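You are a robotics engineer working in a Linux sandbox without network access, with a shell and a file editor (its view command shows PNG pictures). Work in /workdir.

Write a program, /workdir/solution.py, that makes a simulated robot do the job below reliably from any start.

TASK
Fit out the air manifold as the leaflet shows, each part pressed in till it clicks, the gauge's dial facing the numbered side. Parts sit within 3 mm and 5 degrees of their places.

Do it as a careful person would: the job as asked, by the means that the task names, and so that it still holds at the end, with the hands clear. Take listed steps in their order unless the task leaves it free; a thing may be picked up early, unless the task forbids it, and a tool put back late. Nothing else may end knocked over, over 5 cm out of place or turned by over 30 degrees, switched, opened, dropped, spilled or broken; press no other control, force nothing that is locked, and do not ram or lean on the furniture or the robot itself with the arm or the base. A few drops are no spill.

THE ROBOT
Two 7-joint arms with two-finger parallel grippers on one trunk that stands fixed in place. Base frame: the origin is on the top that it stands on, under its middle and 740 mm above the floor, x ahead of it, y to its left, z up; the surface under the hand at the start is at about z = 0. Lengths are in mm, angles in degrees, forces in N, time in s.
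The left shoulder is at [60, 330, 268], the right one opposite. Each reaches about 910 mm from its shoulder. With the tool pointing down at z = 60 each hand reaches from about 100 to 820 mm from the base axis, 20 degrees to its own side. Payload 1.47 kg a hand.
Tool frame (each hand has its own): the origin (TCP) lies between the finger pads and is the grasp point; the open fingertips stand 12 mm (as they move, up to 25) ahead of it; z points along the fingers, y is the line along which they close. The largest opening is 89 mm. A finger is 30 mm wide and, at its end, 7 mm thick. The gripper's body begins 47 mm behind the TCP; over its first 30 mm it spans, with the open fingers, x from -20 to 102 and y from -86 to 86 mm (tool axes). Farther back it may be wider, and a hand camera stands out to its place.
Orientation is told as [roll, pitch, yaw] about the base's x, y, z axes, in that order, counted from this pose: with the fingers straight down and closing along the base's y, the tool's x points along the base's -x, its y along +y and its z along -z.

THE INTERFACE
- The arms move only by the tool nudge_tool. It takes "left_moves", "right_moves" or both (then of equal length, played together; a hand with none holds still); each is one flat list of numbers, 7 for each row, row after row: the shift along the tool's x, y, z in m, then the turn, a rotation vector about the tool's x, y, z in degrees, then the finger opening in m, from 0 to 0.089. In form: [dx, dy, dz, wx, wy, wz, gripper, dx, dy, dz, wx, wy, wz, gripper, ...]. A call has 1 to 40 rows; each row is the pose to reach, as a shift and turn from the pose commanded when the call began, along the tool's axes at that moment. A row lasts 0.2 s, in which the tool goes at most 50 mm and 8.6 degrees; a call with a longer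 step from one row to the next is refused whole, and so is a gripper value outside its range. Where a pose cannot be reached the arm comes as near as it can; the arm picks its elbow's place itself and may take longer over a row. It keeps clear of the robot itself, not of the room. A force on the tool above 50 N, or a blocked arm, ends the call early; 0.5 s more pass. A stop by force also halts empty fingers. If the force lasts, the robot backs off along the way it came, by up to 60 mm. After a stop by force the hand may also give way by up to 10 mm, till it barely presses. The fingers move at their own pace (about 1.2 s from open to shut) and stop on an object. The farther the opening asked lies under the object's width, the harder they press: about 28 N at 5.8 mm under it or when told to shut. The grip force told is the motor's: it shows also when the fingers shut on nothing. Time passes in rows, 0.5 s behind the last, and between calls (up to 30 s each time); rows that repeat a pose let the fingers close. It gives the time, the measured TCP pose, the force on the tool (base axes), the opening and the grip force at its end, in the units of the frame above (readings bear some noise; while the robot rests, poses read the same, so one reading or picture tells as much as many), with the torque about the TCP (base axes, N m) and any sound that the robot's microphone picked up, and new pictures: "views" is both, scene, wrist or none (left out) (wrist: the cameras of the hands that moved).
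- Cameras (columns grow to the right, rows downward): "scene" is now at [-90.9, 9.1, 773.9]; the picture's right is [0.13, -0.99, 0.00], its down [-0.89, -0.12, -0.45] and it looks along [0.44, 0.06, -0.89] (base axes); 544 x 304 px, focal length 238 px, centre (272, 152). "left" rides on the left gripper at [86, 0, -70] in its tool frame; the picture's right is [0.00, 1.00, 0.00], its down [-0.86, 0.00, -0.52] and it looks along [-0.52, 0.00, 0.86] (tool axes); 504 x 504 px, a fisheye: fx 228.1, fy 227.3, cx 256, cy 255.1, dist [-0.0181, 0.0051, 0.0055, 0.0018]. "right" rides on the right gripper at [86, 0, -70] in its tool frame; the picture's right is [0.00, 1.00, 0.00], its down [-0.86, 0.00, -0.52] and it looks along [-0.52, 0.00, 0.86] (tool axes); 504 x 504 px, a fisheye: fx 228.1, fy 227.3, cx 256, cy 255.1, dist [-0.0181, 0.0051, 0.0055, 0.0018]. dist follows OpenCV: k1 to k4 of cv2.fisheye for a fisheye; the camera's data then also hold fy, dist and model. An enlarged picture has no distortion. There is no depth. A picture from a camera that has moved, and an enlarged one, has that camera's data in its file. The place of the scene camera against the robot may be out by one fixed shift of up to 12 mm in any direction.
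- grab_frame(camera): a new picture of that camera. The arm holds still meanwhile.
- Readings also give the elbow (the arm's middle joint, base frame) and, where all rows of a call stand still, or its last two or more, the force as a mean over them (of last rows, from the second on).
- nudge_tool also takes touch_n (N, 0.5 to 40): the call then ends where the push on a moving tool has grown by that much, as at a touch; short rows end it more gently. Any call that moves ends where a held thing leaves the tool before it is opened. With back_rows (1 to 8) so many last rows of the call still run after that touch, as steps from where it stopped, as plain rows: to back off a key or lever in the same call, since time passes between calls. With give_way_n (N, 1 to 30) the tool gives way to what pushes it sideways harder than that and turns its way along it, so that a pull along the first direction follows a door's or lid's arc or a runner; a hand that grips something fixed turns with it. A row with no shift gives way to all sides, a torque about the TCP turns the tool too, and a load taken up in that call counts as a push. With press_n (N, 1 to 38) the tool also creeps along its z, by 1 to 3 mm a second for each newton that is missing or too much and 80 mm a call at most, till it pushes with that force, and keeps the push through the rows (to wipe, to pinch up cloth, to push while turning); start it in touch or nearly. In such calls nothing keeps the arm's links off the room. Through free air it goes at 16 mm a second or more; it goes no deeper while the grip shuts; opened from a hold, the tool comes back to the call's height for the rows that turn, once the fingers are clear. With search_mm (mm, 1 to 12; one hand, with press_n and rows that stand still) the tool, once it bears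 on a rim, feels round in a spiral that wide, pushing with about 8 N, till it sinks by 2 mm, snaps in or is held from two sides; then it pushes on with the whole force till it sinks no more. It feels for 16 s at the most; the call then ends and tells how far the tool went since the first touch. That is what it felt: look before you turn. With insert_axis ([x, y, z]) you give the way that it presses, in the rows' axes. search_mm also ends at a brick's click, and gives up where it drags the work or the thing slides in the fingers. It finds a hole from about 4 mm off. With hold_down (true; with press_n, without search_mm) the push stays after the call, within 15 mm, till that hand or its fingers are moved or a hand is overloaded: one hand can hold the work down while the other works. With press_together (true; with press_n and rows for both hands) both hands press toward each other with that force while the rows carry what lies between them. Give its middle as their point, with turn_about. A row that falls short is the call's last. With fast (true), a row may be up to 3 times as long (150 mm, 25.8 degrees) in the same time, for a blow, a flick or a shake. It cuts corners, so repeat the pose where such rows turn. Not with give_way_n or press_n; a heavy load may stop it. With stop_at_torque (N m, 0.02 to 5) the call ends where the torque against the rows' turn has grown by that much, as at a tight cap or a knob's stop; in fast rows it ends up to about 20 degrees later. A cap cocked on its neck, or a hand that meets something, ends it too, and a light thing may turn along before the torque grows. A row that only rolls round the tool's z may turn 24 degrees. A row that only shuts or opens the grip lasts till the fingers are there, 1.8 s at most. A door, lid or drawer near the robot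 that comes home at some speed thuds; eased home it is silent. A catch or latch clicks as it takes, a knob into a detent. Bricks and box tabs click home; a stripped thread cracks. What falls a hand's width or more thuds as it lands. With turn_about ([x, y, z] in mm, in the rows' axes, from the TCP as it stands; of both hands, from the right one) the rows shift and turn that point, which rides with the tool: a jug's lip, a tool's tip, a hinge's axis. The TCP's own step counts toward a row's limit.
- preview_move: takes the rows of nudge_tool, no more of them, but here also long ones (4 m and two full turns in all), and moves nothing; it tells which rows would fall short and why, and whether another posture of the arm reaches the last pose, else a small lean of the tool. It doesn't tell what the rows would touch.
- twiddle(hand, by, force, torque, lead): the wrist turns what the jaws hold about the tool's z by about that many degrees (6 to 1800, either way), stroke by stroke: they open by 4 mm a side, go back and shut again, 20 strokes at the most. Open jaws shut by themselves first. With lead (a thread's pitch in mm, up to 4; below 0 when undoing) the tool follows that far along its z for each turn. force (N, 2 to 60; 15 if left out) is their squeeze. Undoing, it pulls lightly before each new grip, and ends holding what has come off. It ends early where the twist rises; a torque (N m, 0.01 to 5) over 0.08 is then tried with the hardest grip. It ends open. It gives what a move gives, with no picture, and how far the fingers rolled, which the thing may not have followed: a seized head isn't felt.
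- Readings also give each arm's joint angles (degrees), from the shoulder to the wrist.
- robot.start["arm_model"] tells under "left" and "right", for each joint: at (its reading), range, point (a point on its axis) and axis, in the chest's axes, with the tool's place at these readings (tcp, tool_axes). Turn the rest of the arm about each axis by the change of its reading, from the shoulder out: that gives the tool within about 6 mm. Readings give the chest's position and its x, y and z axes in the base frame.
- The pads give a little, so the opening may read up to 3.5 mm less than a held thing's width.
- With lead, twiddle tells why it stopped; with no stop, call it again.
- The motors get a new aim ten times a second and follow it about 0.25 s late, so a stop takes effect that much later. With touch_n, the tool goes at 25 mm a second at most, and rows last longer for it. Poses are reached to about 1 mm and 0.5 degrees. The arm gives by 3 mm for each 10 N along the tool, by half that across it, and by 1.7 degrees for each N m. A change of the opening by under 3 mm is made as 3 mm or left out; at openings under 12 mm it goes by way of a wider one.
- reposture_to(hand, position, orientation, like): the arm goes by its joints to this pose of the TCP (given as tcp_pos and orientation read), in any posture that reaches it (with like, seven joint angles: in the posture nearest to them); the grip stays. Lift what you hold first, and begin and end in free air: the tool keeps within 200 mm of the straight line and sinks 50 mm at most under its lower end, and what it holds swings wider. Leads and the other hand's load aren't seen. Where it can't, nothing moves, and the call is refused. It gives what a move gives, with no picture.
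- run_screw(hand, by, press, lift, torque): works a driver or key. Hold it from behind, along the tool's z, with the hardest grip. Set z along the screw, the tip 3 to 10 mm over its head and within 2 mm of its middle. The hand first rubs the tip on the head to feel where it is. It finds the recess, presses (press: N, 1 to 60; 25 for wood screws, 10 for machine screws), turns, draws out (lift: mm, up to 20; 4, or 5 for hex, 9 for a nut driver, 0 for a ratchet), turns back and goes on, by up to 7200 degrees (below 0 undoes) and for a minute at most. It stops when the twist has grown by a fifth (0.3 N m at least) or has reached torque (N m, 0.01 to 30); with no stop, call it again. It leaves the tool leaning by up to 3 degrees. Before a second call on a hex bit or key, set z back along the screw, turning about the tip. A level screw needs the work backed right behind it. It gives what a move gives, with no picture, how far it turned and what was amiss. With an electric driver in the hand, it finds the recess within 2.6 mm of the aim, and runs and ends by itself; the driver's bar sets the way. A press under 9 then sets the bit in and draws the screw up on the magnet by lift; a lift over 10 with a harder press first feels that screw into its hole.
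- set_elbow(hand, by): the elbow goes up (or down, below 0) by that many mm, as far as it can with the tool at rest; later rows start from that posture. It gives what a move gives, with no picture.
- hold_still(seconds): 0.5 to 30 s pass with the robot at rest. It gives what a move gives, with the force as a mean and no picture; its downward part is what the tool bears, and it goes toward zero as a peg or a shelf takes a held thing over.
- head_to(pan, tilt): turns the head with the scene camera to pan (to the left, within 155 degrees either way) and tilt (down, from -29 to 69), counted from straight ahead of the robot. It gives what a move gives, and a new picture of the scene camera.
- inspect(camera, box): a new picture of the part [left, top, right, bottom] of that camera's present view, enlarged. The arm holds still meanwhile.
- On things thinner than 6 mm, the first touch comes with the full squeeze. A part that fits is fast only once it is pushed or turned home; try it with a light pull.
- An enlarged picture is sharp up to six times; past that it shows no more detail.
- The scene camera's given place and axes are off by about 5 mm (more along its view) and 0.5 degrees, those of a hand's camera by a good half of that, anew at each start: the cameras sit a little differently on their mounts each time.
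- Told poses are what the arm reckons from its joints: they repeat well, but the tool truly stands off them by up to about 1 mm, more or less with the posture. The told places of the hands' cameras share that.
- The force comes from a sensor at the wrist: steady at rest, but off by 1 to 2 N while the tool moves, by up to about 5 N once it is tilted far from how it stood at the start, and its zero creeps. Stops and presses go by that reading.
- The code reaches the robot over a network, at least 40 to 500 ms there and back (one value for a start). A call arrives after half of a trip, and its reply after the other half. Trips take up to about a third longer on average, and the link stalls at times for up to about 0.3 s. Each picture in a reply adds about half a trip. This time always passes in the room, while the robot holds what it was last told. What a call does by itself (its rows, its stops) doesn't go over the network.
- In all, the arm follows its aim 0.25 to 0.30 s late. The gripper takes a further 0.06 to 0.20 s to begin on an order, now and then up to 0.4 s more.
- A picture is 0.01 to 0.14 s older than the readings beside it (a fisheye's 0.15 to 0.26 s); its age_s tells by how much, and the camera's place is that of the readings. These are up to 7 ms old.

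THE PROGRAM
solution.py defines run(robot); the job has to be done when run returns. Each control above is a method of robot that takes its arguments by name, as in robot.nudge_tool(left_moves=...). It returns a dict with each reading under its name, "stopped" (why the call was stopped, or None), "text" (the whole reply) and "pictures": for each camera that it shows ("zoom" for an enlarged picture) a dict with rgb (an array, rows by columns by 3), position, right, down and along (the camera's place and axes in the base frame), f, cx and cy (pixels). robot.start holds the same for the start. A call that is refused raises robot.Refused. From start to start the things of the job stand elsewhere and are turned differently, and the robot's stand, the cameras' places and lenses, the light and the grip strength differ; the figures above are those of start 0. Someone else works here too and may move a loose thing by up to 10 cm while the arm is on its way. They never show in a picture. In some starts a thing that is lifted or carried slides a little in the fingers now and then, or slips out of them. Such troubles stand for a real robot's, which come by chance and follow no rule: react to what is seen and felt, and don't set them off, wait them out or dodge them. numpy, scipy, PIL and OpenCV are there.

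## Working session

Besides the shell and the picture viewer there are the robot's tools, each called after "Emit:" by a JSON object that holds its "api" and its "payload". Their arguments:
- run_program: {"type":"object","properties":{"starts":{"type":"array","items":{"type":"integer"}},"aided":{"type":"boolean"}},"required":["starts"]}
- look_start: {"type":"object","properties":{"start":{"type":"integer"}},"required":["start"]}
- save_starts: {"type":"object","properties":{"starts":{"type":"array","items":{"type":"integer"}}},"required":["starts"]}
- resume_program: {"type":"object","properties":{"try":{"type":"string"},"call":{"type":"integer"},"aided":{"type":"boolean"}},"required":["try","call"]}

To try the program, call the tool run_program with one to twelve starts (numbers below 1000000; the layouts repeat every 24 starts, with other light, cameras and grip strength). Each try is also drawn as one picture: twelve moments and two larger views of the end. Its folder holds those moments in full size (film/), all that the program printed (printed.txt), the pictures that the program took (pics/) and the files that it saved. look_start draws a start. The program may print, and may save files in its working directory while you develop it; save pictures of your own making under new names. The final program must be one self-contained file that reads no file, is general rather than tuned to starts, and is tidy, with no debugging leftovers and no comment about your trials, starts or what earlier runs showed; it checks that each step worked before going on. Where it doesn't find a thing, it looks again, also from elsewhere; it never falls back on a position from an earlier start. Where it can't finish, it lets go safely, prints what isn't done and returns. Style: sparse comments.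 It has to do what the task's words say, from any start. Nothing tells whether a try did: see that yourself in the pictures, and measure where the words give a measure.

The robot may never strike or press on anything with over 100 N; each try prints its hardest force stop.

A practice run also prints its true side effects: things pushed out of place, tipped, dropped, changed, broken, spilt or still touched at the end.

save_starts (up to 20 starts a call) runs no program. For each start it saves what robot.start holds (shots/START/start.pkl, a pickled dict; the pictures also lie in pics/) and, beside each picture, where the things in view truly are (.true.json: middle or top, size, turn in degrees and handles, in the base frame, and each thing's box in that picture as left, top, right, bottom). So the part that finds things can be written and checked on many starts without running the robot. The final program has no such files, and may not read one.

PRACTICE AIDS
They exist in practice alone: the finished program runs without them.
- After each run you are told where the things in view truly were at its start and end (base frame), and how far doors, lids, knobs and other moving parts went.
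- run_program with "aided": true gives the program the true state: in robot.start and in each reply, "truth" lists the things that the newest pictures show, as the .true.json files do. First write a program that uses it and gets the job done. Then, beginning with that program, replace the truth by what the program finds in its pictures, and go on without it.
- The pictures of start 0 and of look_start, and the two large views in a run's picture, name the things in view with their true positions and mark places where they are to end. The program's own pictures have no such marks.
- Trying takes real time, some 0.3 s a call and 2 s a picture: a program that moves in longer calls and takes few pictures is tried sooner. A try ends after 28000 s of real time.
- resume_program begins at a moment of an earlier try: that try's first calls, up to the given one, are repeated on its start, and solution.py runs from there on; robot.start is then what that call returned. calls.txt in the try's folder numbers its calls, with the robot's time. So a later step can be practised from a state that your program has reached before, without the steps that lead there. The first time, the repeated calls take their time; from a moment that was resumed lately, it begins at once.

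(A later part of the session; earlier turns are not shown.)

View /workdir/runs/023_start8/film.png

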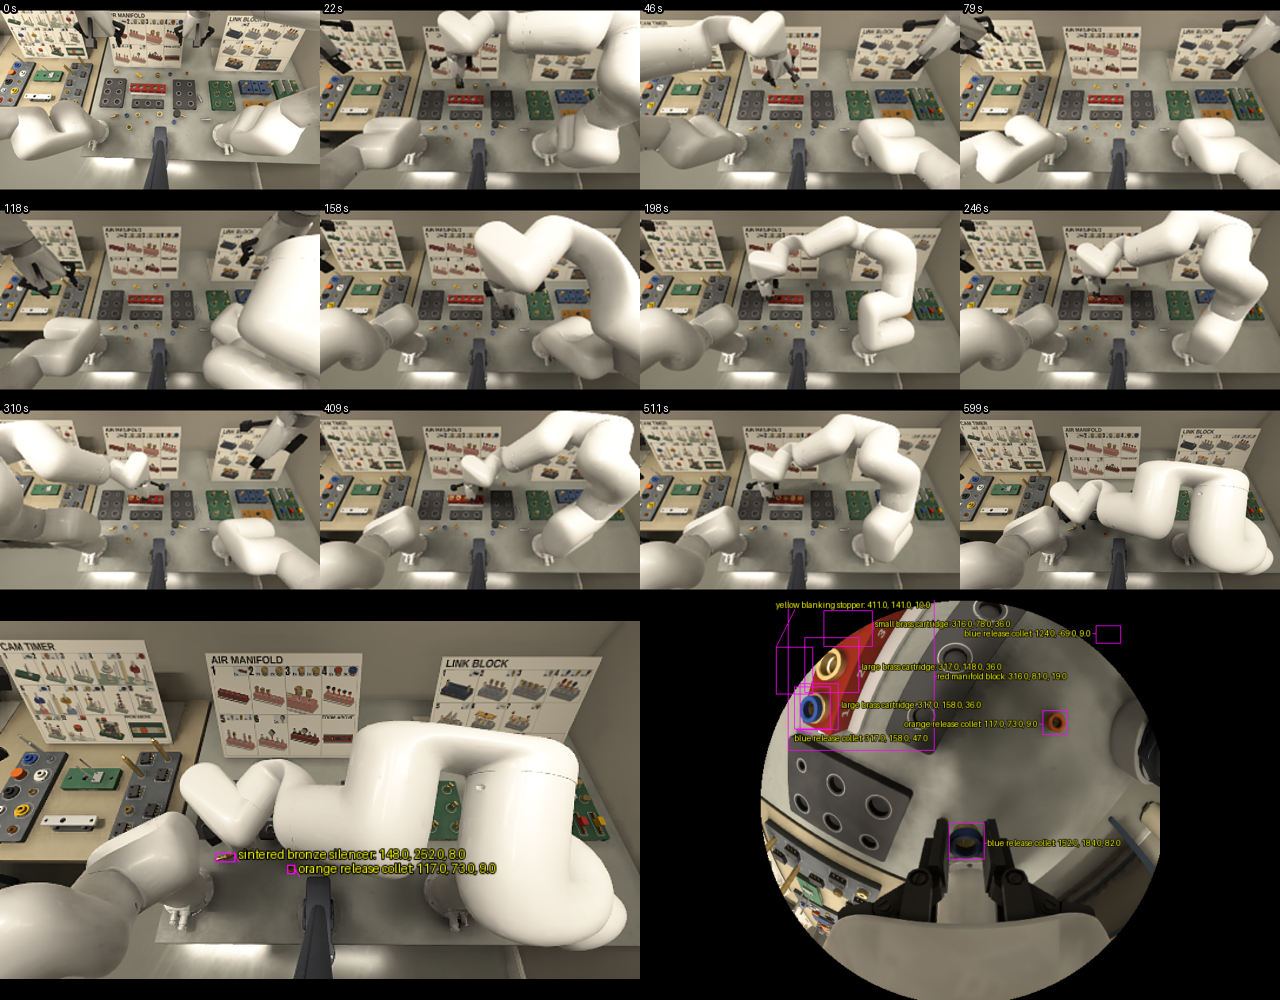

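```bash
cd /workdir; wc -l src/*.py; ls dev runs | head -80; cat src/a_geom.py src/b_body.py
```

```text
  137 src/a_geom.py
  150 src/b_body.py
  204 src/c_shape.py
  208 src/d_view.py
  197 src/d_wfind.py
  182 src/d_xroom.py
  288 src/e_hand.py
  546 src/f_job.py
 1912 total
dev:
base.py
brief.sh
calls.py
ed.py
inhand.py
last.sh
lg.sh
lib.py
load.py
main1.py
mk.sh
rec.py
res.py
survey1.py
survey2.py
t_ins.py
tails.py
tune.py
tune2.py
tune3.py
x.sh

runs:
002_start0
003_start0
004_start0
005_start0
006_start0
007_start0
007_start4
007_start8
008_start0
009_start0
010_start0
011_start0
012_start0
013_start0
014_start0
015_start1
015_start11
015_start2
015_start3
015_start5
015_start6
015_start8
016_start0
016_start1
016_start10
016_start11
016_start2
016_start3
016_start4
016_start5
016_start6
016_start7
016_start8
016_start9
017_start0
017_start8
018_start0
018_start8
019_start0
019_start8
020_start0
020_start8
021_start8
022_start0
023_start0
023_start1
023_start2
023_start8
"""Fits out the air manifold as its leaflet shows: cartridges, collets, plugs, then the gauge."""
import copy
import heapq
from collections import namedtuple

import cv2
import numpy as np
from scipy.optimize import least_squares
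from scipy.spatial import cKDTree
from scipy.spatial.transform import Rotation

HANDS = ("left", "right")
EX, EY, EZ = np.eye(3)
DOWN = np.diag([-1.0, 1.0, -1.0])


class Trouble(Exception):
    """A step did not work; the caller looks again or gives up."""


class Lost(Trouble):
    """A held part is gone from the fingers."""

    def __init__(self, text, place):
        super().__init__(text)
        self.place = place


class Moved(Trouble):
    """The block is no longer where it was measured."""


# ---------------------------------------------------------------- geometry

def unit(v):
    v = np.asarray(v, float)
    return v / (np.linalg.norm(v, axis=-1, keepdims=True) + 1e-12)


def norm(v):
    return np.linalg.norm(v, axis=-1)


def turn(vector):
    return Rotation.from_rotvec(np.asarray(vector, float), degrees=True).as_matrix()


def turn_vector(R):
    return Rotation.from_matrix(R).as_rotvec(degrees=True)


def angle(a, b):
    return np.degrees(np.arccos(np.clip(np.sum(unit(a) * unit(b), -1), -1, 1)))


def pose(p=(0, 0, 0), R=np.eye(3)):
    T = np.eye(4)
    T[:3, :3], T[:3, 3] = R, p
    return T


def inverse(T):
    return pose(-T[:3, :3].T @ T[:3, 3], T[:3, :3].T)


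def apply(T, points):
    return np.asarray(points, float) @ np.swapaxes(T[..., :3, :3], -1, -2) + (
        T[:3, 3] if T.ndim == 2 else T[..., None, :3, 3])


def shifted(T, offset):
    return pose(T[:3, 3] + offset, T[:3, :3])


def axes(z, x):
    z = unit(z)
    x = unit(x - z * np.dot(x, z))
    return np.column_stack([x, np.cross(z, x), z])


def heading(degrees):
    a = np.radians(degrees)
    return np.stack([np.cos(a), np.sin(a), np.zeros_like(a)], -1)


def yaw_of(v):
    return float(np.degrees(np.arctan2(v[1], v[0])))


def tool_down(yaw, tilt=0.0):
    return turn(EZ * yaw) @ DOWN @ turn(EY * tilt)


def swing(a, b):
    """The shortest turn from one direction to another."""
    return turn(unit(np.cross(a, b)) * angle(a, b))


class Box:
    """A box whose edges along its own z are rounded, so that it also serves as a cylinder."""

    def __init__(self, T, half, radius=0.0, margin=0.0):
        self.T, self.half, self.radius, self.margin = T, np.array(half, float), radius, margin
        extent = np.abs(T[:3, :3]) @ self.half + margin
        self.low, self.high = T[:3, 3] - extent, T[:3, 3] + extent

    def distance(self, points):
        d = np.abs((points - self.T[:3, 3]) @ self.T[:3, :3]) - self.half
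        x, y = d[..., 0] + self.radius, d[..., 1] + self.radius
        side = np.hypot(np.maximum(x, 0), np.maximum(y, 0)) + np.minimum(np.maximum(x, y), 0) - self.radius
        z = d[..., 2]
        outside = np.hypot(np.maximum(side, 0), np.maximum(z, 0))
        return outside + np.minimum(np.maximum(side, z), 0) - self.margin


def slab(T, half_x, half_y, low, high, radius=0.0, margin=0.0):
    return Box(T @ pose((0, 0, (low + high) / 2)), (half_x, half_y, (high - low) / 2), radius, margin)


def rod(T, radius, low, high, margin=0.0):
    return slab(T, radius, radius, low, high, radius, margin)


def box_gap(spheres, boxes, far=30.0):
    """The least distance, up to `far`, from each set of spheres to the boxes."""
    flat = spheres.reshape(-1, 4)
    low, high = flat[:, :3] - flat[:, 3:] - far, flat[:, :3] + flat[:, 3:] + far
    lowest, highest = low.min(0), high.max(0)
    gap = np.full(len(flat), far)
    for box in boxes:
        if (box.high > lowest).all() and (box.low < highest).all():
            near = np.flatnonzero(low[:, 2] < box.high[2])
            near = near[(low[near, :2] < box.high[:2]).all(1) & (high[near] > box.low).all(1)]
            gap[near] = np.minimum(gap[near], box.distance(flat[near, :3]) - flat[near, 3])
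    return gap.reshape(spheres.shape[:-1]).min(-1)


# ---------------------------------------------------------------- the robot's body

def chain(radius, count, a, b, end_radius=None):
    return np.linspace((*a, radius), (*b, end_radius or radius), count)


def carried(T, spheres):
    return np.concatenate([apply(T, spheres[:, :3]), np.broadcast_to(spheres[:, 3:], (len(T), len(spheres), 1))], -1)


def sphere_gap(A, B):
    centres = (A[..., :3] ** 2).sum(-1)[..., None] + (B[..., :3] ** 2).sum(-1)[:, None] \
        - 2 * A[..., :3] @ B[..., :3].transpose(0, 2, 1)
    return (np.sqrt(np.maximum(centres, 0)) - A[..., 3:] - B[:, None, :, 3]).min((1, 2))


# Spheres (x, y, z, radius) on links 1 to 6 of the right arm, from its shoulder, all joints at zero.
LINKS = [
    np.vstack([chain(48, 2, (0, 0, -80), (0, 0, -40)), chain(50, 3, (0, -8, 0), (0, 50, 0))]),
    np.vstack([chain(50, 4, (0, 78, -5), (0, 78, 105)), chain(47, 2, (0, 40, 105), (0, 0, 105)),
               chain(43, 2, (0, 0, 145), (0, 0, 185))]),
    np.vstack([chain(44, 3, (0, 0, 220), (52, 0, 293)), chain(44, 2, (52, 32, 293), (52, -40, 293))]),
    np.vstack([chain(45, 4, (52, -78, 293), (-25, -78, 405)), chain(45, 2, (-25, -40, 405), (-25, 0, 405)),
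               chain(41, 1, (-25, 0, 450), (-25, 0, 450))]),
    np.vstack([chain(41, 2, (-25, 0, 485), (-25, 0, 520)), chain(34, 3, (-25, -35, 560), (-25, -50, 630))]),
    np.vstack([chain(40, 2, (-25, -42, 635), (-25, 18, 635)), chain(42, 2, (-63, 0, 635), (-101, 0, 630)),
               chain(40, 2, (-101, 0, 670), (-101, 0, 710))]),
]
# Spheres on the gripper's body and camera, in the tool frame.
PALM = np.vstack(
    [chain(r, 3, (0, r - 52, z), (0, 52 - r, z)) for r, z in ((29, -73), (33, -100), (37, -128))]
    + [chain(12, 4, (x, -38, -56), (x, 38, -56)) for x in (-14, 14)]
    + [chain(20, 2, (-42, 0, -88), (-42, 0, -102)), chain(9, 4, (42, 0, -110), (72, 0, -86)),
       [(86, 0, -74, 25)], chain(13, 2, (0, -42, -163), (0, 42, -163))])
CAMERA = pose((86, 0, -70), turn(EY * -31.15) @ turn(EZ * 90))
SIGHT = turn(EY * -15) @ EZ  # from the camera, the middle of what the fingers leave free
PAD = 15.0  # half the width of a finger
YIELD = 0.5  # the most that the arm gives along the tool, in mm for each newton
Plan = namedtuple("Plan", "cost way q")


def tip_depth(opening):
    """How far the fingertips stand ahead of the TCP: the linkage swings on a 55 mm arm."""
    return np.sqrt(55.0 ** 2 - (opening / 2 - 9) ** 2) - 30.2


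def finger_spheres(opening):
    y, z = opening / 2, tip_depth(opening)
    one = np.vstack(
        [chain(0.5, 7, (-13.5, y + dy, z - 0.5), (13.5, y + dy, z - 0.5)) for dy in (0.5, 6.5)]
        + [chain(3.5, 5, (-11.5, y + 3.5, z - dz), (11.5, y + 3.5, z - dz)) for dz in (5, 13, 23, 35)]
        + [chain(6, 3, (0, y + 6, z - 14), (0, y + 7, z - 36)),
           chain(14, 3, (0, y + 10, z - 50), (0, y + 29, z - 76))])
    return np.vstack([one, one * (1, -1, 1, 1)])


class Arm:
    """Kinematics of one arm, for many postures at once."""

    def __init__(self, model, chest):
        self.low, self.high = np.array(model["range"], float).T
        self._set_joints(apply(chest, model["point"]), unit(model["axis"]) @ chest[:3, :3].T)
        self.tool = chest @ pose(model["tcp"], axes(model["tool_axes"][2], np.array(model["tool_axes"][0])))
        frames = self.frames(-np.array([model["at"]], float))[0]
        self.tool = frames[6] @ self.tool
        self._set_joints(np.array([apply(F, p) for F, p in zip(frames, self.point)]),
                         np.einsum("jab,jb->ja", frames[:, :3, :3], self.axis))
        self.shoulder = self.point[1]
        self.links = [s * (1, self.axis[0, 2].round(), 1, 1) + (*self.shoulder, 0) for s in LINKS]
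        self._sample_postures()

    def _set_joints(self, point, axis):
        self.point, self.axis = point, axis
        self.skew = np.cross(np.eye(3), axis[:, None, :])

    def _sample_postures(self):
        Q = np.random.default_rng(0).uniform((-170, -95, -110, 15, -165, -70, 0), (170, 105, 110, 176, 165, 170, 0),
                                             (120000, 7))
        T = np.concatenate([self.frames(q)[:, 6] @ self.tool for q in np.split(Q, 40)])
        useful = (T[:, 0, 3] > -80) & (T[:, 2, 3] > -40) & (T[:, 2, 3] < 560)
        self.known, self.known_poses = Q[useful], T[useful]
        self.tree = cKDTree(self._key(self.known_poses))

    @staticmethod
    def _key(T):
        return np.hstack([T[:, :3, 3] - 120 * T[:, :3, 2], 130 * T[:, :3, 2]])

    def seeds(self, targets, count):
        """For each target the nearest sampled postures, their last joint turned to suit."""
        index = self.tree.query(self._key(targets), count)[1].reshape(len(targets), count)
        Q, R, x = self.known[index], self.known_poses[index, :3, :3], targets[:, None, :3, 0]
        roll = np.degrees(np.arctan2((x * R[..., 1]).sum(-1), (x * R[..., 0]).sum(-1)))
        Q[..., 6] = np.clip(roll * np.sign(self.axis[6] @ self.tool[:3, 2]), -160, 160)
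        return Q

    def frames(self, Q):
        a = np.radians(Q)[..., None, None]
        R = np.eye(3) + np.sin(a) * self.skew + (1 - np.cos(a)) * (self.skew @ self.skew)
        F = np.zeros((len(Q), 7, 4, 4))
        F[..., :3, :3], F[..., 3, 3] = R, 1
        F[..., :3, 3] = self.point - np.einsum("njab,jb->nja", R, self.point)
        for j in range(1, 7):
            F[:, j] = F[:, j - 1] @ F[:, j]
        return F

    def fk(self, q):
        return self.frames(np.array([q], float))[0, 6] @ self.tool

    def ik(self, targets, seeds, steps=40, spare=8.0):
        """Damped least squares from each seed; returns the postures and which of them arrived."""
        Q = np.array(seeds, float)
        targets = np.broadcast_to(targets, (len(Q), 4, 4))
        active = np.arange(len(Q))
        low, high = self.low + spare, self.high - spare
        for _ in range(steps):
            F = self.frames(Q[active])
            T, goal = F[:, 6] @ self.tool, targets[active]
            twist = Rotation.from_matrix(goal[:, :3, :3] @ T[:, :3, :3].transpose(0, 2, 1)).as_rotvec()
            error = np.hstack([goal[:, :3, 3] - T[:, :3, 3], 200 * twist])
            busy = norm(error) > 0.2
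            active, F, T, error = active[busy], F[busy], T[busy], error[busy]
            if not len(active):
                break
            axis = np.einsum("njab,jb->nja", F[..., :3, :3], self.axis)
            point = np.einsum("njab,jb->nja", F[..., :3, :3], self.point) + F[..., :3, 3]
            J = np.concatenate([np.cross(axis, T[:, None, :3, 3] - point), 200 * axis], -1)
            push = np.einsum("njk,nk->nj", J, error)
            J[((Q[active] <= low) & (push < 0)) | ((Q[active] >= high) & (push > 0))] = 0
            H = J.transpose(0, 2, 1) @ J + 100 * np.eye(6)
            step = np.degrees(J @ np.linalg.solve(H, error[..., None]))[..., 0]
            step *= np.minimum(1, 25 / (np.abs(step).max(1, keepdims=True) + 1e-9))
            Q[active] = np.clip(Q[active] + step, low, high)
        arrived = np.ones(len(Q), bool)
        arrived[active] = False
        return Q, arrived

    def link_spheres(self, F):
        return [carried(F[:, j], s) for j, s in enumerate(self.links)]


def trunk_boxes(arms):
    lean = pose((-10, 0, 110), turn(EY * -13.4))
    boxes = [rod(pose(), 51, 0, 90), slab(pose((-28, 0, 0)), 100, 36, 88, 112, 8), slab(lean, 27, 19, -10, 640),
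             slab(pose((-115, 0, 0)), 60, 55, 720, 820)]
    for arm in arms:
        foot = pose((*arm.shoulder[:2], 0))
        boxes += [rod(foot, 47, 0, 200), rod(foot, 64, 0, 12), slab(shifted(foot, -70 * EX), 30, 28, 0, 65)]
    return boxes
```

```bash
cd /workdir; cat src/e_hand.py
```

```text
# ---------------------------------------------------------------- moving one hand

class Hand:
    """One arm with its gripper and camera, kept clear of the room and of its partner."""

    def __init__(self, robot, name, room):
        self.robot, self.name, self.room = robot, name, room
        self.arm = Arm(robot.start["arm_model"][name], pose(robot.start["chest position"]))
        self.side = np.sign(self.arm.shoulder[1])
        self.partner = self.load = None
        self.clicked = False
        self.correction, self.tint = np.eye(4), None
        self.lens = robot.start["pictures"][name]
        self.random = np.random.default_rng(1)
        self._read(robot.start)
        self.aim, self.opening = self.T, min(self.width, 89.0)
        self.refuge = self.T  # the free pose from which the present straight moves began

    def _read(self, reply):
        turned = Rotation.from_euler("xyz", reply[self.name + "_orientation"], degrees=True).as_matrix()
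        self.T = pose(reply[self.name + "_tcp_pos"], turned @ DOWN)
        self.q = np.array(reply[self.name + "_joint angles"], float)
        self.width = reply[self.name + "_grip_width"]
        self.force = np.array(reply[self.name + "_force"], float)

    def call(self, control, **arguments):
        try:
            reply = getattr(self.robot, control)(**arguments)
        except self.robot.Refused as refusal:
            raise Trouble(f"{control} was refused: {refusal}") from None
        for hand in (self, self.partner):
            if hand.name + "_orientation" in reply:
                hand._read(reply)
        self.clicked |= any(line.startswith("heard") and ("snap" in line or "click" in line)
                            for line in reply["text"].splitlines())
        for hand in (self, self.partner):
            if hand.load and hand.width < hand.opening + 1.5:
                part, hand.load, self.aim = hand.load, None, self.T
                raise Lost(f"the {part.kind.name} slipped out of the {hand.name} hand", apply(hand.T, part.middle()))
        return reply

    # Clearances

    def tool_spheres(self, opening=None):
        spheres = [PALM, finger_spheres(self.width if opening is None else opening)]
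        return np.vstack(spheres + ([self.load.spheres()] if self.load else []))

    def body(self):
        """The spheres of the links and of the tool, where they are now."""
        links = self.arm.link_spheres(self.arm.frames(self.q[None]))
        return np.concatenate(links, 1), carried(self.T[None], self.tool_spheres())

    def arm_gap(self, Q, alone=False):
        """The least gap around the links; what the tool itself meets is judged elsewhere."""
        frames = self.arm.frames(Q)
        links = self.arm.link_spheres(frames)
        tool = carried(frames[:, 6] @ self.arm.tool, self.tool_spheres()[::2])
        inner, outer = np.concatenate(links[:4], 1), np.concatenate(links[2:], 1)
        gaps = [box_gap(outer, self.room.boxes(), 60.0), sphere_gap(inner, tool) - 8,
                sphere_gap(np.concatenate(links[:2], 1), np.concatenate(links[4:], 1))]
        if not alone:
            partner_links, partner_tool = self.partner.body()
            gaps += [sphere_gap(outer, np.concatenate([partner_links, partner_tool[:, ::2]], 1)),
                     sphere_gap(tool, partner_links)]
        return np.min(gaps, 0)

    def tool_gap(self, T):
        tool = carried(T, self.tool_spheres())
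        return np.minimum(box_gap(tool, self.room.boxes()), sphere_gap(tool, self.partner.body()[1]))

    def _slack(self, Q):
        return np.minimum(self.arm_gap(Q), self.tool_gap(self.arm.frames(Q)[:, 6] @ self.arm.tool)) - 18

    # Planning

    def postures(self, ways, costs, alone=False, seeds=6):
        """Ranks postures from which the tool can follow one of the ways, each a few poses in a row."""
        if not len(ways):
            return []
        ways = np.asarray(ways)
        starts = np.concatenate([self.arm.seeds(ways[:, 0], seeds), np.tile(self.q, (len(ways), 1, 1))], 1)
        index = np.repeat(np.arange(len(ways)), seeds + 1)
        begin = Q = starts.reshape(-1, 7)
        worst = np.zeros(len(Q))
        for step in range(ways.shape[1]):
            after, good = self.arm.ik(ways[index, step], Q)
            if step == 0:
                begin = after
            else:
                good &= np.abs(after - Q).max(1) < 40
            Q, begin, index, worst = after[good], begin[good], index[good], worst[good]
            if not len(Q):
                return []
            worst = np.maximum(worst, self._strain(Q, alone))
        total = np.asarray(costs)[index] + worst + np.abs(begin - self.q).max(1) / 60
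        return [Plan(total[i], index[i], begin[i]) for i in np.argsort(total) if np.isfinite(total[i])]

    def _strain(self, Q, alone):
        gap = self.arm_gap(Q, alone)
        spare = np.minimum(Q - self.arm.low, self.arm.high - Q)
        spare[:, 3] = np.minimum(spare[:, 3] + 8, Q[:, 3] - 20)
        strain = (np.maximum(0, 1 - spare / 30) ** 2).sum(1) * 12 + np.maximum(0, 1 - np.abs(Q[:, 5]) / 25) * 4
        strain += np.maximum(0, -55 - Q[:, 1]) / 4 + np.maximum(0, np.abs(Q[:, 2]) - 60) / 15
        return np.where(gap > 10, strain + np.maximum(0, 1 - gap / 55) ** 2 * 14, np.inf)

    def _route(self, goal):
        """Lazy search for a chain of straight joint moves through postures drawn around the direct one."""
        nodes = np.array([self.q, goal])
        ends = np.minimum(self._slack(nodes) - 2, 0)

        def free(a, b):
            Q = np.linspace(nodes[a], nodes[b], int(np.abs(nodes[b] - nodes[a]).max() / 1.5) + 3)
            near = np.abs(Q[:, None] - nodes[:2]).max(-1) < 15
            need = (near * ends).min(1)
            return all((self._slack(Q[s]) >= need[s]).all() for s in (slice(2, None, 8), slice(None)))

        for spread in (0, 12, 25, 45, 70):
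            if spread:
                share = self.random.choice([0, 0, 0.3, 0.5, 0.7, 1, 1], (200, 1))
                drawn = self.q + share * (goal - self.q) + self.random.normal(0, spread, (200, 7))
                drawn = np.clip(drawn, self.arm.low + 12, self.arm.high - 12)
                nodes = np.vstack([nodes[:2], nodes[2::3], drawn[self._slack(drawn) > 8]])
            apart = norm((nodes[:, None] - nodes) * (1, 1, 0.8, 0.8, 0.5, 0.5, 0.3)) + 10
            queue, came_from, tests = [(0.0, 0.0, 0, 0)], {}, 0
            while queue and tests < 350 and 1 not in came_from:
                _, length, node, before = heapq.heappop(queue)
                if node in came_from:
                    continue
                tests += 1
                if node == 0 or free(before, node):
                    came_from[node] = before
                    for n in range(len(nodes)):
                        if n not in came_from:
                            further = length + apart[node, n]
                            heapq.heappush(queue, (further + 1.5 * apart[n, 1], further, n, node))
            if 1 in came_from:
                path = [1]
                while came_from[path[-1]]:
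                    path.append(came_from[path[-1]])
                return nodes[path[::-1]]
        raise Trouble("no free way for the arm")

    # Moves

    def travel(self, goal):
        for corner in self._route(goal):
            legs = int(np.ceil((np.abs(corner - self.q) / (50, 40, 60, 50, 70, 70, 180)).max() + 1e-6))
            for q in np.linspace(self.q, corner, legs + 1)[1:]:
                T = self.arm.fk(q)
                angles = Rotation.from_matrix(T[:3, :3] @ DOWN).as_euler("xyz", degrees=True)
                self.refuge = None
                reply = self.call("reposture_to", hand=self.name, position=T[:3, 3].tolist(),
                                  orientation=angles.tolist(), like=q.tolist())
                self._arrive(T, reply)
                self.refuge = self.aim
                if reply["stopped"] or np.abs(self.q - q).max() > 30:
                    raise Trouble("the arm did not get where it was sent")

    def go(self, ways, costs):
        """Travels to the first pose of the best way that the arm can follow; returns that way's index."""
        failed = []
        for plan in self.postures(ways, costs):
            if len(failed) < 5 and all(np.abs(plan.q - q).max() > 20 for q in failed):
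                try:
                    self.travel(plan.q)
                    if len(ways[plan.way]) == 1 or self._can_follow(ways[plan.way][1:]):
                        return plan.way
                except Lost:
                    raise
                except Trouble as trouble:
                    log("   go:", trouble)  #DEV
                    pass
                failed.append(plan.q)
        raise Trouble(f"the {self.name} hand cannot get there")

    def _row(self, T):
        change = inverse(self.aim) @ T
        return np.r_[change[:3, 3] / 1000, turn_vector(change[:3, :3])]

    def _can_follow(self, poses):
        rows = [float(v) for T in poses for v in (*self._row(T), self.opening / 1000)]
        return "fall short" not in self.call("preview_move", **{self.name + "_moves": rows})["text"]

    def _arrive(self, T, reply):
        self.aim = T if not reply["stopped"] and norm(T[:3, 3] - self.T[:3, 3]) < 2 else self.T

    def move(self, T, step=25.0, rest=1, **options):
        """One straight move of the tool; returns the reply."""
        row = self._row(T)
        count = int(max(1, np.ceil(norm(row[:3]) * 1000 / step), np.ceil(norm(row[3:]) / 6)))
        rows = [float(v) for i in range(1, count + rest + 1) for v in (*row * min(i / count, 1), self.opening / 1000)]
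        reply = self.call("nudge_tool", **{self.name + "_moves": rows}, **options)
        self._arrive(T, reply)
        return reply

    def slide(self, T):
        """A straight move that has to arrive."""
        for _ in range(2):
            stopped = self.move(T)["stopped"]
            if not stopped and norm(self.T[:3, 3] - T[:3, 3]) < 2.5:
                return
            if stopped or norm(self.force) > 8:
                break
        raise Trouble(f"the {self.name} hand was held up")

    def withdraw(self, T=None):
        """Slides straight to a free pose, by default the one that the hand came from."""
        T = self.refuge if T is None else T
        if T is not None and norm(T[:3, 3] - self.T[:3, 3]) > 3:
            self.refuge = T
            self.slide(T)

    def feel(self, T, force, step=4.0):
        """Moves slowly towards the pose till it touches something; returns how far it stopped short."""
        way = unit(T[:3, 3] - self.T[:3, 3])
        self.move(T, step=step, touch_n=force)
        self.aim = self.T
        return float((T[:3, 3] - self.T[:3, 3]) @ way)

    def _bear_down(self, **options):
        self.call("nudge_tool", **{self.name + "_moves": [0, 0, 0, 0, 0, 0, self.opening / 1000] * 6},
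                  insert_axis=(-self.T[2, :3]).tolist(), **options)
        self.aim = self.T
        log("   bear", options, self.T[:3, 3], self.force, self.clicked)  #DEV

    def seek(self, force, width):
        """Feels round for the hole under the held part, then pushes the part in."""
        self._bear_down(press_n=force, search_mm=width)

    def press(self, force):
        """Pushes straight down, giving way sideways, and eases off again. Returns the height that it sank to."""
        self._bear_down(press_n=force, give_way_n=3)
        lowest = self.T
        self.move(shifted(lowest, EZ * YIELD * max(self.force[2], 0)), step=4.0, give_way_n=2)
        self.aim = self.T
        return lowest[2, 3]

    def grip(self, opening):
        opening = float(np.clip(opening, 0, 89))
        rows = 2 + int(abs(opening - self.width) / 20)
        self.opening = opening
        self.move(self.aim, rest=rows)

    def take(self, kind, T, width):
        """Closes on a part that lies at this pose between the fingers."""
        self.grip(width - 7)
        log("   take", kind.name, width, self.width, self.force)  #DEV
        if not width - 4.5 < self.width < width + 2.5:
            raise Trouble(f"the {kind.name} is not between the fingers")
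        self.load = Part(kind, centred(kind, inverse(self.T) @ T, self.width))

    def let_go(self, gap=3.5):
        self.load = None
        self.grip(self.width + 1 + 2 * gap)

    def park(self):
        spots = [pose((x, self.side * y, 400), tool_down(self.side * yaw))
                 for x in (200, 260) for y in (330, 400, 470, 530) for yaw in (0, 45, 90, 135)]
        if min(norm(T[:3, 3] - self.T[:3, 3]) for T in spots) > 10:
            self.go([[T] for T in spots], [(530 - abs(T[1, 3])) / 60 for T in spots])

    # Pictures

    def look(self, middle, half, frame=np.eye(4)):
        """An enlarged picture that takes in `half` mm on all sides of a place, its camera told in a given frame."""
        middle = apply(inverse(self.T @ CAMERA), middle)
        p = middle + half * heading(np.arange(0, 360, 45)) @ axes(middle, EX).T
        pixels = unit(p[:, :2]) * np.radians(angle(p, EZ))[:, None] * self.lens["f"] + (self.lens["cx"], self.lens["cy"])
        size = len(self.lens["rgb"])
        half = np.clip(np.ptp(pixels, axis=0).max() / 2, size / 12, size / 2)
        middle = np.clip((pixels.min(0) + pixels.max(0)) / 2, half, size - half)
        reply = self.call("inspect", camera=self.name, box=[int(round(v)) for v in (*middle - half, *middle + half)])
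        return View(reply["pictures"]["zoom"], inverse(frame) @ self.T @ self.correction @ inverse(self.T), self.tint)

    def mask(self, view):
        """Marks what the robot itself hides in a view."""
        for hand in (self, self.partner):
            links, tool = hand.body()
            view.hide(links[0])
            if hand is not self:
                view.hide(tool[0] + (0, 0, 0, 6))
        for finger in np.split(finger_spheres(self.width), 2):
            corners = finger[:, None, :3] + (finger[:, None, 3:] + 2) * np.vstack([np.eye(3), -np.eye(3)])
            view.usable[view.outline(apply(self.T, corners.reshape(-1, 3)))] = 0
        view.usable[view.outline(apply(self.T, [(x, y, -45) for x in (-30, 26) for y in (-60, 60)]))] = 0
        return view
```

```bash
cd /workdir; sed -n 1,290p src/f_job.py
```

```text
# ---------------------------------------------------------------- the job

TRAVEL_HEIGHT = 78.0  # of the lowest point of a hand or of what it carries


def lifted(hand, T, opening=None):
    """The pose from which the hand comes straight down to this one."""
    spheres = carried(T[None], hand.tool_spheres(opening))
    for rise in range(20, 200, 5):
        if box_gap(spheres + (0, 0, rise, 0), hand.room.boxes())[0] > 18:
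            return shifted(T, EZ * rise)
    return shifted(T, EZ * max(20, TRAVEL_HEIGHT - (spheres[0, :, 2] - spheres[0, :, 3]).min()))


def viewpoints(room, point, distance, leans, tilts=(15, 0, 31)):
    """Tool poses, with costs, that put the camera at this distance from a point, above it or leaning aside."""
    poses, costs = [], []
    for lean, towards in [(lean, towards) for lean in leans for towards in range(0, 360, 60 if lean else 360)]:
        aside = turn(heading(towards) * lean)
        eye = point + distance * aside[:, 2]
        if box_gap(chain(10, 25, eye, point + 30 * EZ)[None], room.trunk)[0] > 0:
            for yaw in range(0, 360, 60 if lean else 30):
                for tilt in tilts[:1] if lean else tilts:
                    R = aside @ tool_down(yaw, tilt)
                    poses.append(pose(eye - R @ CAMERA[:3, 3], R))
                    costs.append(lean / 3 + abs(tilt - tilts[0]) / 12)
    return np.array(poses).reshape(-1, 4, 4), np.array(costs)


class Job:
    def __init__(self, robot):
        self.robot, self.room = robot, Room()
        self.hands = [Hand(robot, name, self.room) for name in HANDS]
        self.hands[0].partner, self.hands[1].partner = self.hands[::-1]
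        self.room.trunk = trunk_boxes([hand.arm for hand in self.hands])
        self.busy = None
        self.placed = False  # whether the present part stands in its port, yet to be pressed
        self.reaches = {}
        self.rounds = 0

    def use(self, hand):
        hand.partner.park()
        self.busy = hand

    def visit(self, point, poses, costs, hands=None):
        """Brings one of the hands to one of the poses."""
        nearest = sorted(self.hands, key=lambda h: norm((h.arm.shoulder - point)[:2]) - 100 * (h is self.busy))
        for hand in hands or nearest:
            clear = box_gap(carried(poses, hand.tool_spheres()), self.room.boxes()) > 15 if len(poses) else []
            if hand.postures(poses[clear][:, None], costs[clear], alone=True):
                self.use(hand)
                try:
                    hand.go(poses[clear][:, None], costs[clear])
                    return hand
                except Lost:
                    raise
                except Trouble:
                    continue
        raise Trouble("no hand can look at that place")

    # Getting to know the room

    def prepare(self):
        for hand in self.hands:
            hand.park()
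        self.find_block(self.calibrate)
        self.measure_cards()
        self.survey()

    def find_block(self, examine):
        for pan, tilt in ((0, 62), (25, 55), (-25, 55)):
            for hand in self.hands:
                hand.park()
            view = View(self.hands[0].call("head_to", pan=pan, tilt=tilt)["pictures"]["scene"])
            if pan:
                self.hands[0].call("head_to", pan=0, tilt=62)
            for _, rough in block_places(view)[:2]:
                try:
                    return examine(rough)
                except Trouble as trouble:
                    log("find_block:", trouble)  #DEV
                    continue
        raise Trouble("the manifold block is nowhere to be seen")

    def calibrate(self, rough):
        """Each hand turns about its own axis over the block, which shows how its camera sits."""
        sightings, top = [], apply(rough, BLOCK_TOP * EZ)
        for hand in sorted(self.hands, key=lambda h: -norm(h.arm.shoulder - top)):
            ways, costs = [], []
            for lean in (0, 20, 35):
                aside = turn(np.cross(EZ, unit((hand.arm.shoulder - top) * (1, 1, 0))) * lean)
                for first in range(0, 360, 45):
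                    sweep = [(200, yaw) for yaw in range(0, 181, 30)] + [(170, 180), (140, 180)]
                    sweep += [(110, yaw) for yaw in range(180, -1, -30)]
                    ways.append([pose(top + far * aside[:, 2], aside @ tool_down(first + yaw)) for far, yaw in sweep])
                    costs.append(lean / 10)
            self.use(hand)
            tints = []
            for T in ways[hand.go(ways, costs)][::3]:
                hand.slide(T)
                view = hand.mask(hand.look(top, 115))
                seen, score = fit_block(view, rough, 12 if sightings else 35)
                log("calib", hand.name, round(score, 2))  #DEV
                if score > 0.45 and (not sightings or seen[:3, 0] @ rough[:3, 0] > 0):
                    sightings.append((hand.name, hand.T, view, seen))
                    rough = flat(seen)
                elif not sightings:
                    raise Trouble("that is not the block")
                tints.append(view.tint)
            hand.tint = np.median(tints, 0)
        corrections, self.room.block, miss = calibrate(sightings)
        log("calib rms", miss, self.room.block[:3, 3], yaw_of(self.room.block[:3, 0]))  #DEV
        for hand in self.hands:
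            hand.correction = corrections.get(hand.name, hand.correction)
        self.room.middle = self.room.block[1, 3]

    def measure_block(self, rough):
        top = apply(rough, BLOCK_TOP * EZ)
        self.room.block = rough
        hand = self.visit(top, *viewpoints(self.room, top, 300, (0, 15), (15,)))
        view = hand.mask(hand.look(top, 125))
        seen, score = max((fit_block(view, rough @ pose(R=turn(EZ * flip)), 30, self.room.block_bodies())
                           for flip in (0, 180)), key=lambda f: f[1])
        log("block again", seen[:3, 3], yaw_of(seen[:3, 0]), round(score, 2))  #DEV
        if score < 0.45:
            raise Trouble("that is not the block")
        self.room.block = flat(seen)

    def measure_cards(self):
        """Measures the leaflets behind the work from pairs of pictures, so that the hands can go near them."""
        points = []
        for y in self.room.middle + np.array([330, 0, -330]):
            target = np.array([480, y, 0])
            turns = [turn(EY * -20) @ tool_down(yaw, 15) for yaw in (135, 225, 45, -45, 160, 200, 20, -20)]
            poses = np.array([pose(target - R @ (CAMERA[:3, 3] + 490 * SIGHT), R) for R in turns])
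            hand = self.visit(target, poses, np.array([0, 0, 0, 0, 4, 4, 4, 4]))
            views = [hand.mask(hand.look(target, 380))]
            hand.slide(hand.aim @ pose((0, 55 * np.sign(-hand.aim[0, 1]), 0)))
            views.append(hand.mask(hand.look(target, 380)))
            points.append(stereo(*views))
        cards = standing_cards(np.vstack(points))
        log("cards", [(b.T[:3, 3].round(), b.half[0].round()) for b in cards])  #DEV
        if cards:
            self.room.cards = cards + [slab(pose((1115, 0, 0)), 500, 2000, 0, 280)]

    def survey(self, wanted=None, near=None):
        """Looks over the table from above, from other places each time, till a wanted part newly shows."""
        room, offset = self.room, ((0, 0), (-60, 110), (45, -110))[self.rounds % 3]
        self.rounds += 1
        places = [np.array([x + offset[0], room.middle + y + offset[1], 0.0])
                  for x, y in ((390, 240), (140, 240), (140, 0), (390, 0), (390, -240), (140, -240))]
        if near is not None:
            places = [near * (1, 1, 0)] + sorted(places, key=lambda p: norm(p - near))
        for place in places:
            try:
                hand = self.visit(place, *viewpoints(room, place, 420, (0, 15), (15,)))
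            except Trouble:
                continue
            view = hand.mask(hand.look(place, 185))
            found = [part for kind in ([wanted] if wanted else KINDS)
                     for part in room.find(view, kind, place, 210, 2.0, FALLEN if wanted else RESTING)]
            known = [part.middle() for part in room.loose if part.score > part.kind.sure]
            room.loose = distinct(room.loose + found)
            room.note_clutter(view, place, 170)
            if not wanted:
                room.first_views.append(view)
            elif any(part.score > part.kind.sure + 0.05 and all(norm(part.middle() - p) > 20 for p in known)
                     for part in found):
                break
        if not wanted:
            room.first_parts = [part.middle() for part in room.loose if part.score > part.kind.sure]
        log("survey", [(p.kind.name[:5], *p.middle()[:2].round(), round(p.score, 2)) for p in room.loose if p.score > 0.3 and wanted in (None, p.kind)])  #DEV

    # Picking up

    def inserts(self, hand, number):
        """Whether the hand reaches a port from straight above."""
        port = self.room.port(number, 130)
        key = (hand.name, *np.round(port[:2, 3] / 15))
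        if key not in self.reaches:
            ways = [[pose(port[:3, 3] + z * EZ, axes(-EZ, side * port[:3, 0])) for z in (40, -65)] for side in (1, -1)]
            self.reaches[key] = any(plan.cost < 14 for plan in hand.postures(ways, [0, 0], alone=True))
        return self.reaches[key]

    def grasp_ways(self, hand, part, number, seen):
        useful = {"head": self.inserts(hand, number), "stem": self.inserts(hand.partner, number), "move": False}
        grasps = [g._replace(cost=g.cost + (0 if useful[g.use] else 14), use=g.use if useful[g.use] else "move")
                  for g in free_grasps(part, self.room, seen)]
        grasps = sorted(grasps, key=lambda g: g.cost)
        grasps = grasps[:50] + grasps[50::max(1, len(grasps) // 60)]
        return grasps, [[lifted(hand, g.T, g.opening), g.T] for g in grasps]

    def grasp_cost(self, hand, part, number, seen):
        grasps, ways = self.grasp_ways(hand, part, number, seen)
        plans = hand.postures(ways, [g.cost for g in grasps], alone=True)
        return plans[0].cost if plans else np.inf

    def examine(self, hand, part):
        """Looks straight down on a part; returns the view, and the part as it now lies."""
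        room, place = self.room, part.middle()
        hand = self.visit(place, *viewpoints(room, place, 225, (0, 12, 24)), [hand, hand.partner])
        view = hand.look(place, 58)
        room.loose.remove(part)
        rivals = [kind for kind in (LARGE, SMALL) if part.kind in (LARGE, SMALL)] or [part.kind]
        found = []
        for half, effort in ((30, RESTING), (55, FALLEN), (30, LEANING)):
            found += [p for kind in rivals for p in room.find(view, kind, place, half, 1.2, effort)]
            found = distinct(found)
            log("examine", part.kind.name, [(p.kind.name[:5], p.middle(), round(p.coarse, 2), round(p.fine, 2), round(angle(p.T[:3, 2], EZ))) for p in found[:2]], true(part.kind, found[0].middle() if found else place))  #DEV
            if any(p.kind is part.kind and p.score > p.kind.sure + 0.06 for p in found):
                break
        found = [p for p in found if p.score > p.kind.sure - 0.03]
        mine = [p for p in found if p.kind is part.kind]
        room.loose = distinct([p for p in room.loose if all(norm(p.middle() - f.middle()) > 10 for f in found)] + found)
        if not mine or mine[0] not in room.loose:
            room.note_clutter(view, place, 55)
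            text = f"the {part.kind.name} is not where it was seen"
            raise Lost(text, place) if part.score > part.kind.sure else Trouble(text)
        mine[0].spoiled = part.spoiled
        room.note_clutter(view, place, 55, mine[0])
        return view, mine[0]

    def pick(self, part, number):
        """Picks a part up with the hand and hold that best suit its port."""
        hand = min(self.hands, key=lambda h: self.grasp_cost(h, part, number, False) - 2 * (h is self.busy))
        above, part = self.examine(hand, part)
        part.T = straightened(part)
        costs = {h: self.grasp_cost(h, part, number, True) - 4 * (h is self.busy) for h in self.hands}
        hand = min(costs, key=costs.get)
        if not np.isfinite(costs[hand]):
            part.score *= 0.8
            raise Trouble(f"no hand can take the {part.kind.name} where it lies")
        views = [above] * (hand is self.busy)
        self.use(hand)
        grasps, ways = self.grasp_ways(hand, part, number, True)
        index = hand.go(ways, [g.cost for g in grasps])
        grasp, before = grasps[index], part.T
        log("grasp", hand.name, grasp.use, round(grasp.cost, 1), grasp.opening, costs[hand].round(1))  #DEV

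        hand.grip(grasp.opening)
        view = hand.mask(hand.look(part.middle(), part.kind.length / 2 + 12))
        ray = unit(above.eye - part.middle())
        offsets = np.vstack([grid(2.4, 2.4, 1.2) + z * ray for z in np.arange(-6, 19, 1.2)])
        tries = [T for _, T in search(view, part.kind.bodies, [part.T], offsets, 1.2, 3)]
        again = fit(views + [view], part.kind, tries + [part.T], (2, 2, 2, 4, 4, 4))
        log("second", again.middle(), again.middle() - part.middle(), round(again.score, 2), round(angle(again.T[:3, 2], EZ), 1), true(part.kind, again.middle()))  #DEV
        if refine([view], part.kind.bodies, again.T, np.eye(6) * 0.1, 0.3)[1] < 0.3:
            raise Trouble(f"the {part.kind.name} has moved")
        part.T = straightened(again)
        turned = turn_vector(part.T[:3, :3] @ before[:3, :3].T)
        moved = part.middle() - apply(before, part.kind.middle)
        target = nudged(grasp.T, np.r_[moved, turned if grasp.use == "head" else turned * EZ], apply(before, part.kind.middle))
        tips = apply(target, finger_spheres(grasp.width)[:, :3])[:, 2].min()
        target = shifted(target, EZ * max(0, 2.3 - tips))

        part.spoiled.append(target)
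        clear = max(8, apply(part.T, part.kind.skin)[:, 2].max() + 8 - tips, 30 - tips)
        hand.slide(shifted(target, EZ * clear))
        short = hand.feel(target, 5)
        log("   down", short, hand.T[:3, 3] - target[:3, 3], hand.force)  #DEV
        if short > 2.5:
            raise Trouble(f"the fingers met something beside the {part.kind.name}")
        hand.take(part.kind, part.T, grasp.width)
        hand.load.use = grasp.use
        self.room.loose.remove(part)
        hand.withdraw(lifted(hand, hand.aim))

    def look_in_hand(self, hand):
        """Finds how the part sits between the fingers now; returns the view, told in the tool frame."""
        part = hand.load
        view = hand.look(apply(hand.T, part.middle()), part.kind.length / 2 + 14, hand.T)
        offsets = np.vstack([grid(12, 12, 1.2)[:, (0, 2, 1)] + aside * EY for aside in (-1.2, 0, 1.2)])
        part.T = held_pose(view, part, hand.width, offsets, lambda T: T, 1.5)
        log("   ", true(part.kind, apply(hand.T, part.middle())))  #DEV
        return view

    # Changing the hold

    def hand_over(self, giver):
        """The other hand takes the part by its head, along its axis."""
        taker, kind = giver.partner, giver.load.kind
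        self.look_in_hand(giver)
        stations = [(np.array([x, y, z], float), turn(EZ * azimuth) @ np.array([0, taker.side * np.cos(a), np.sin(a)]))
                    for x in (280, 360) for y in (-90, 0, 90) for z in (150, 220) for azimuth in (-25, 0, 25)
                    for a in np.radians((0, 25, 50))]
        ways, costs, chosen = [], [], []
        for point, axis in stations:
            R = swing(giver.load.T[:3, 2], axis)
```

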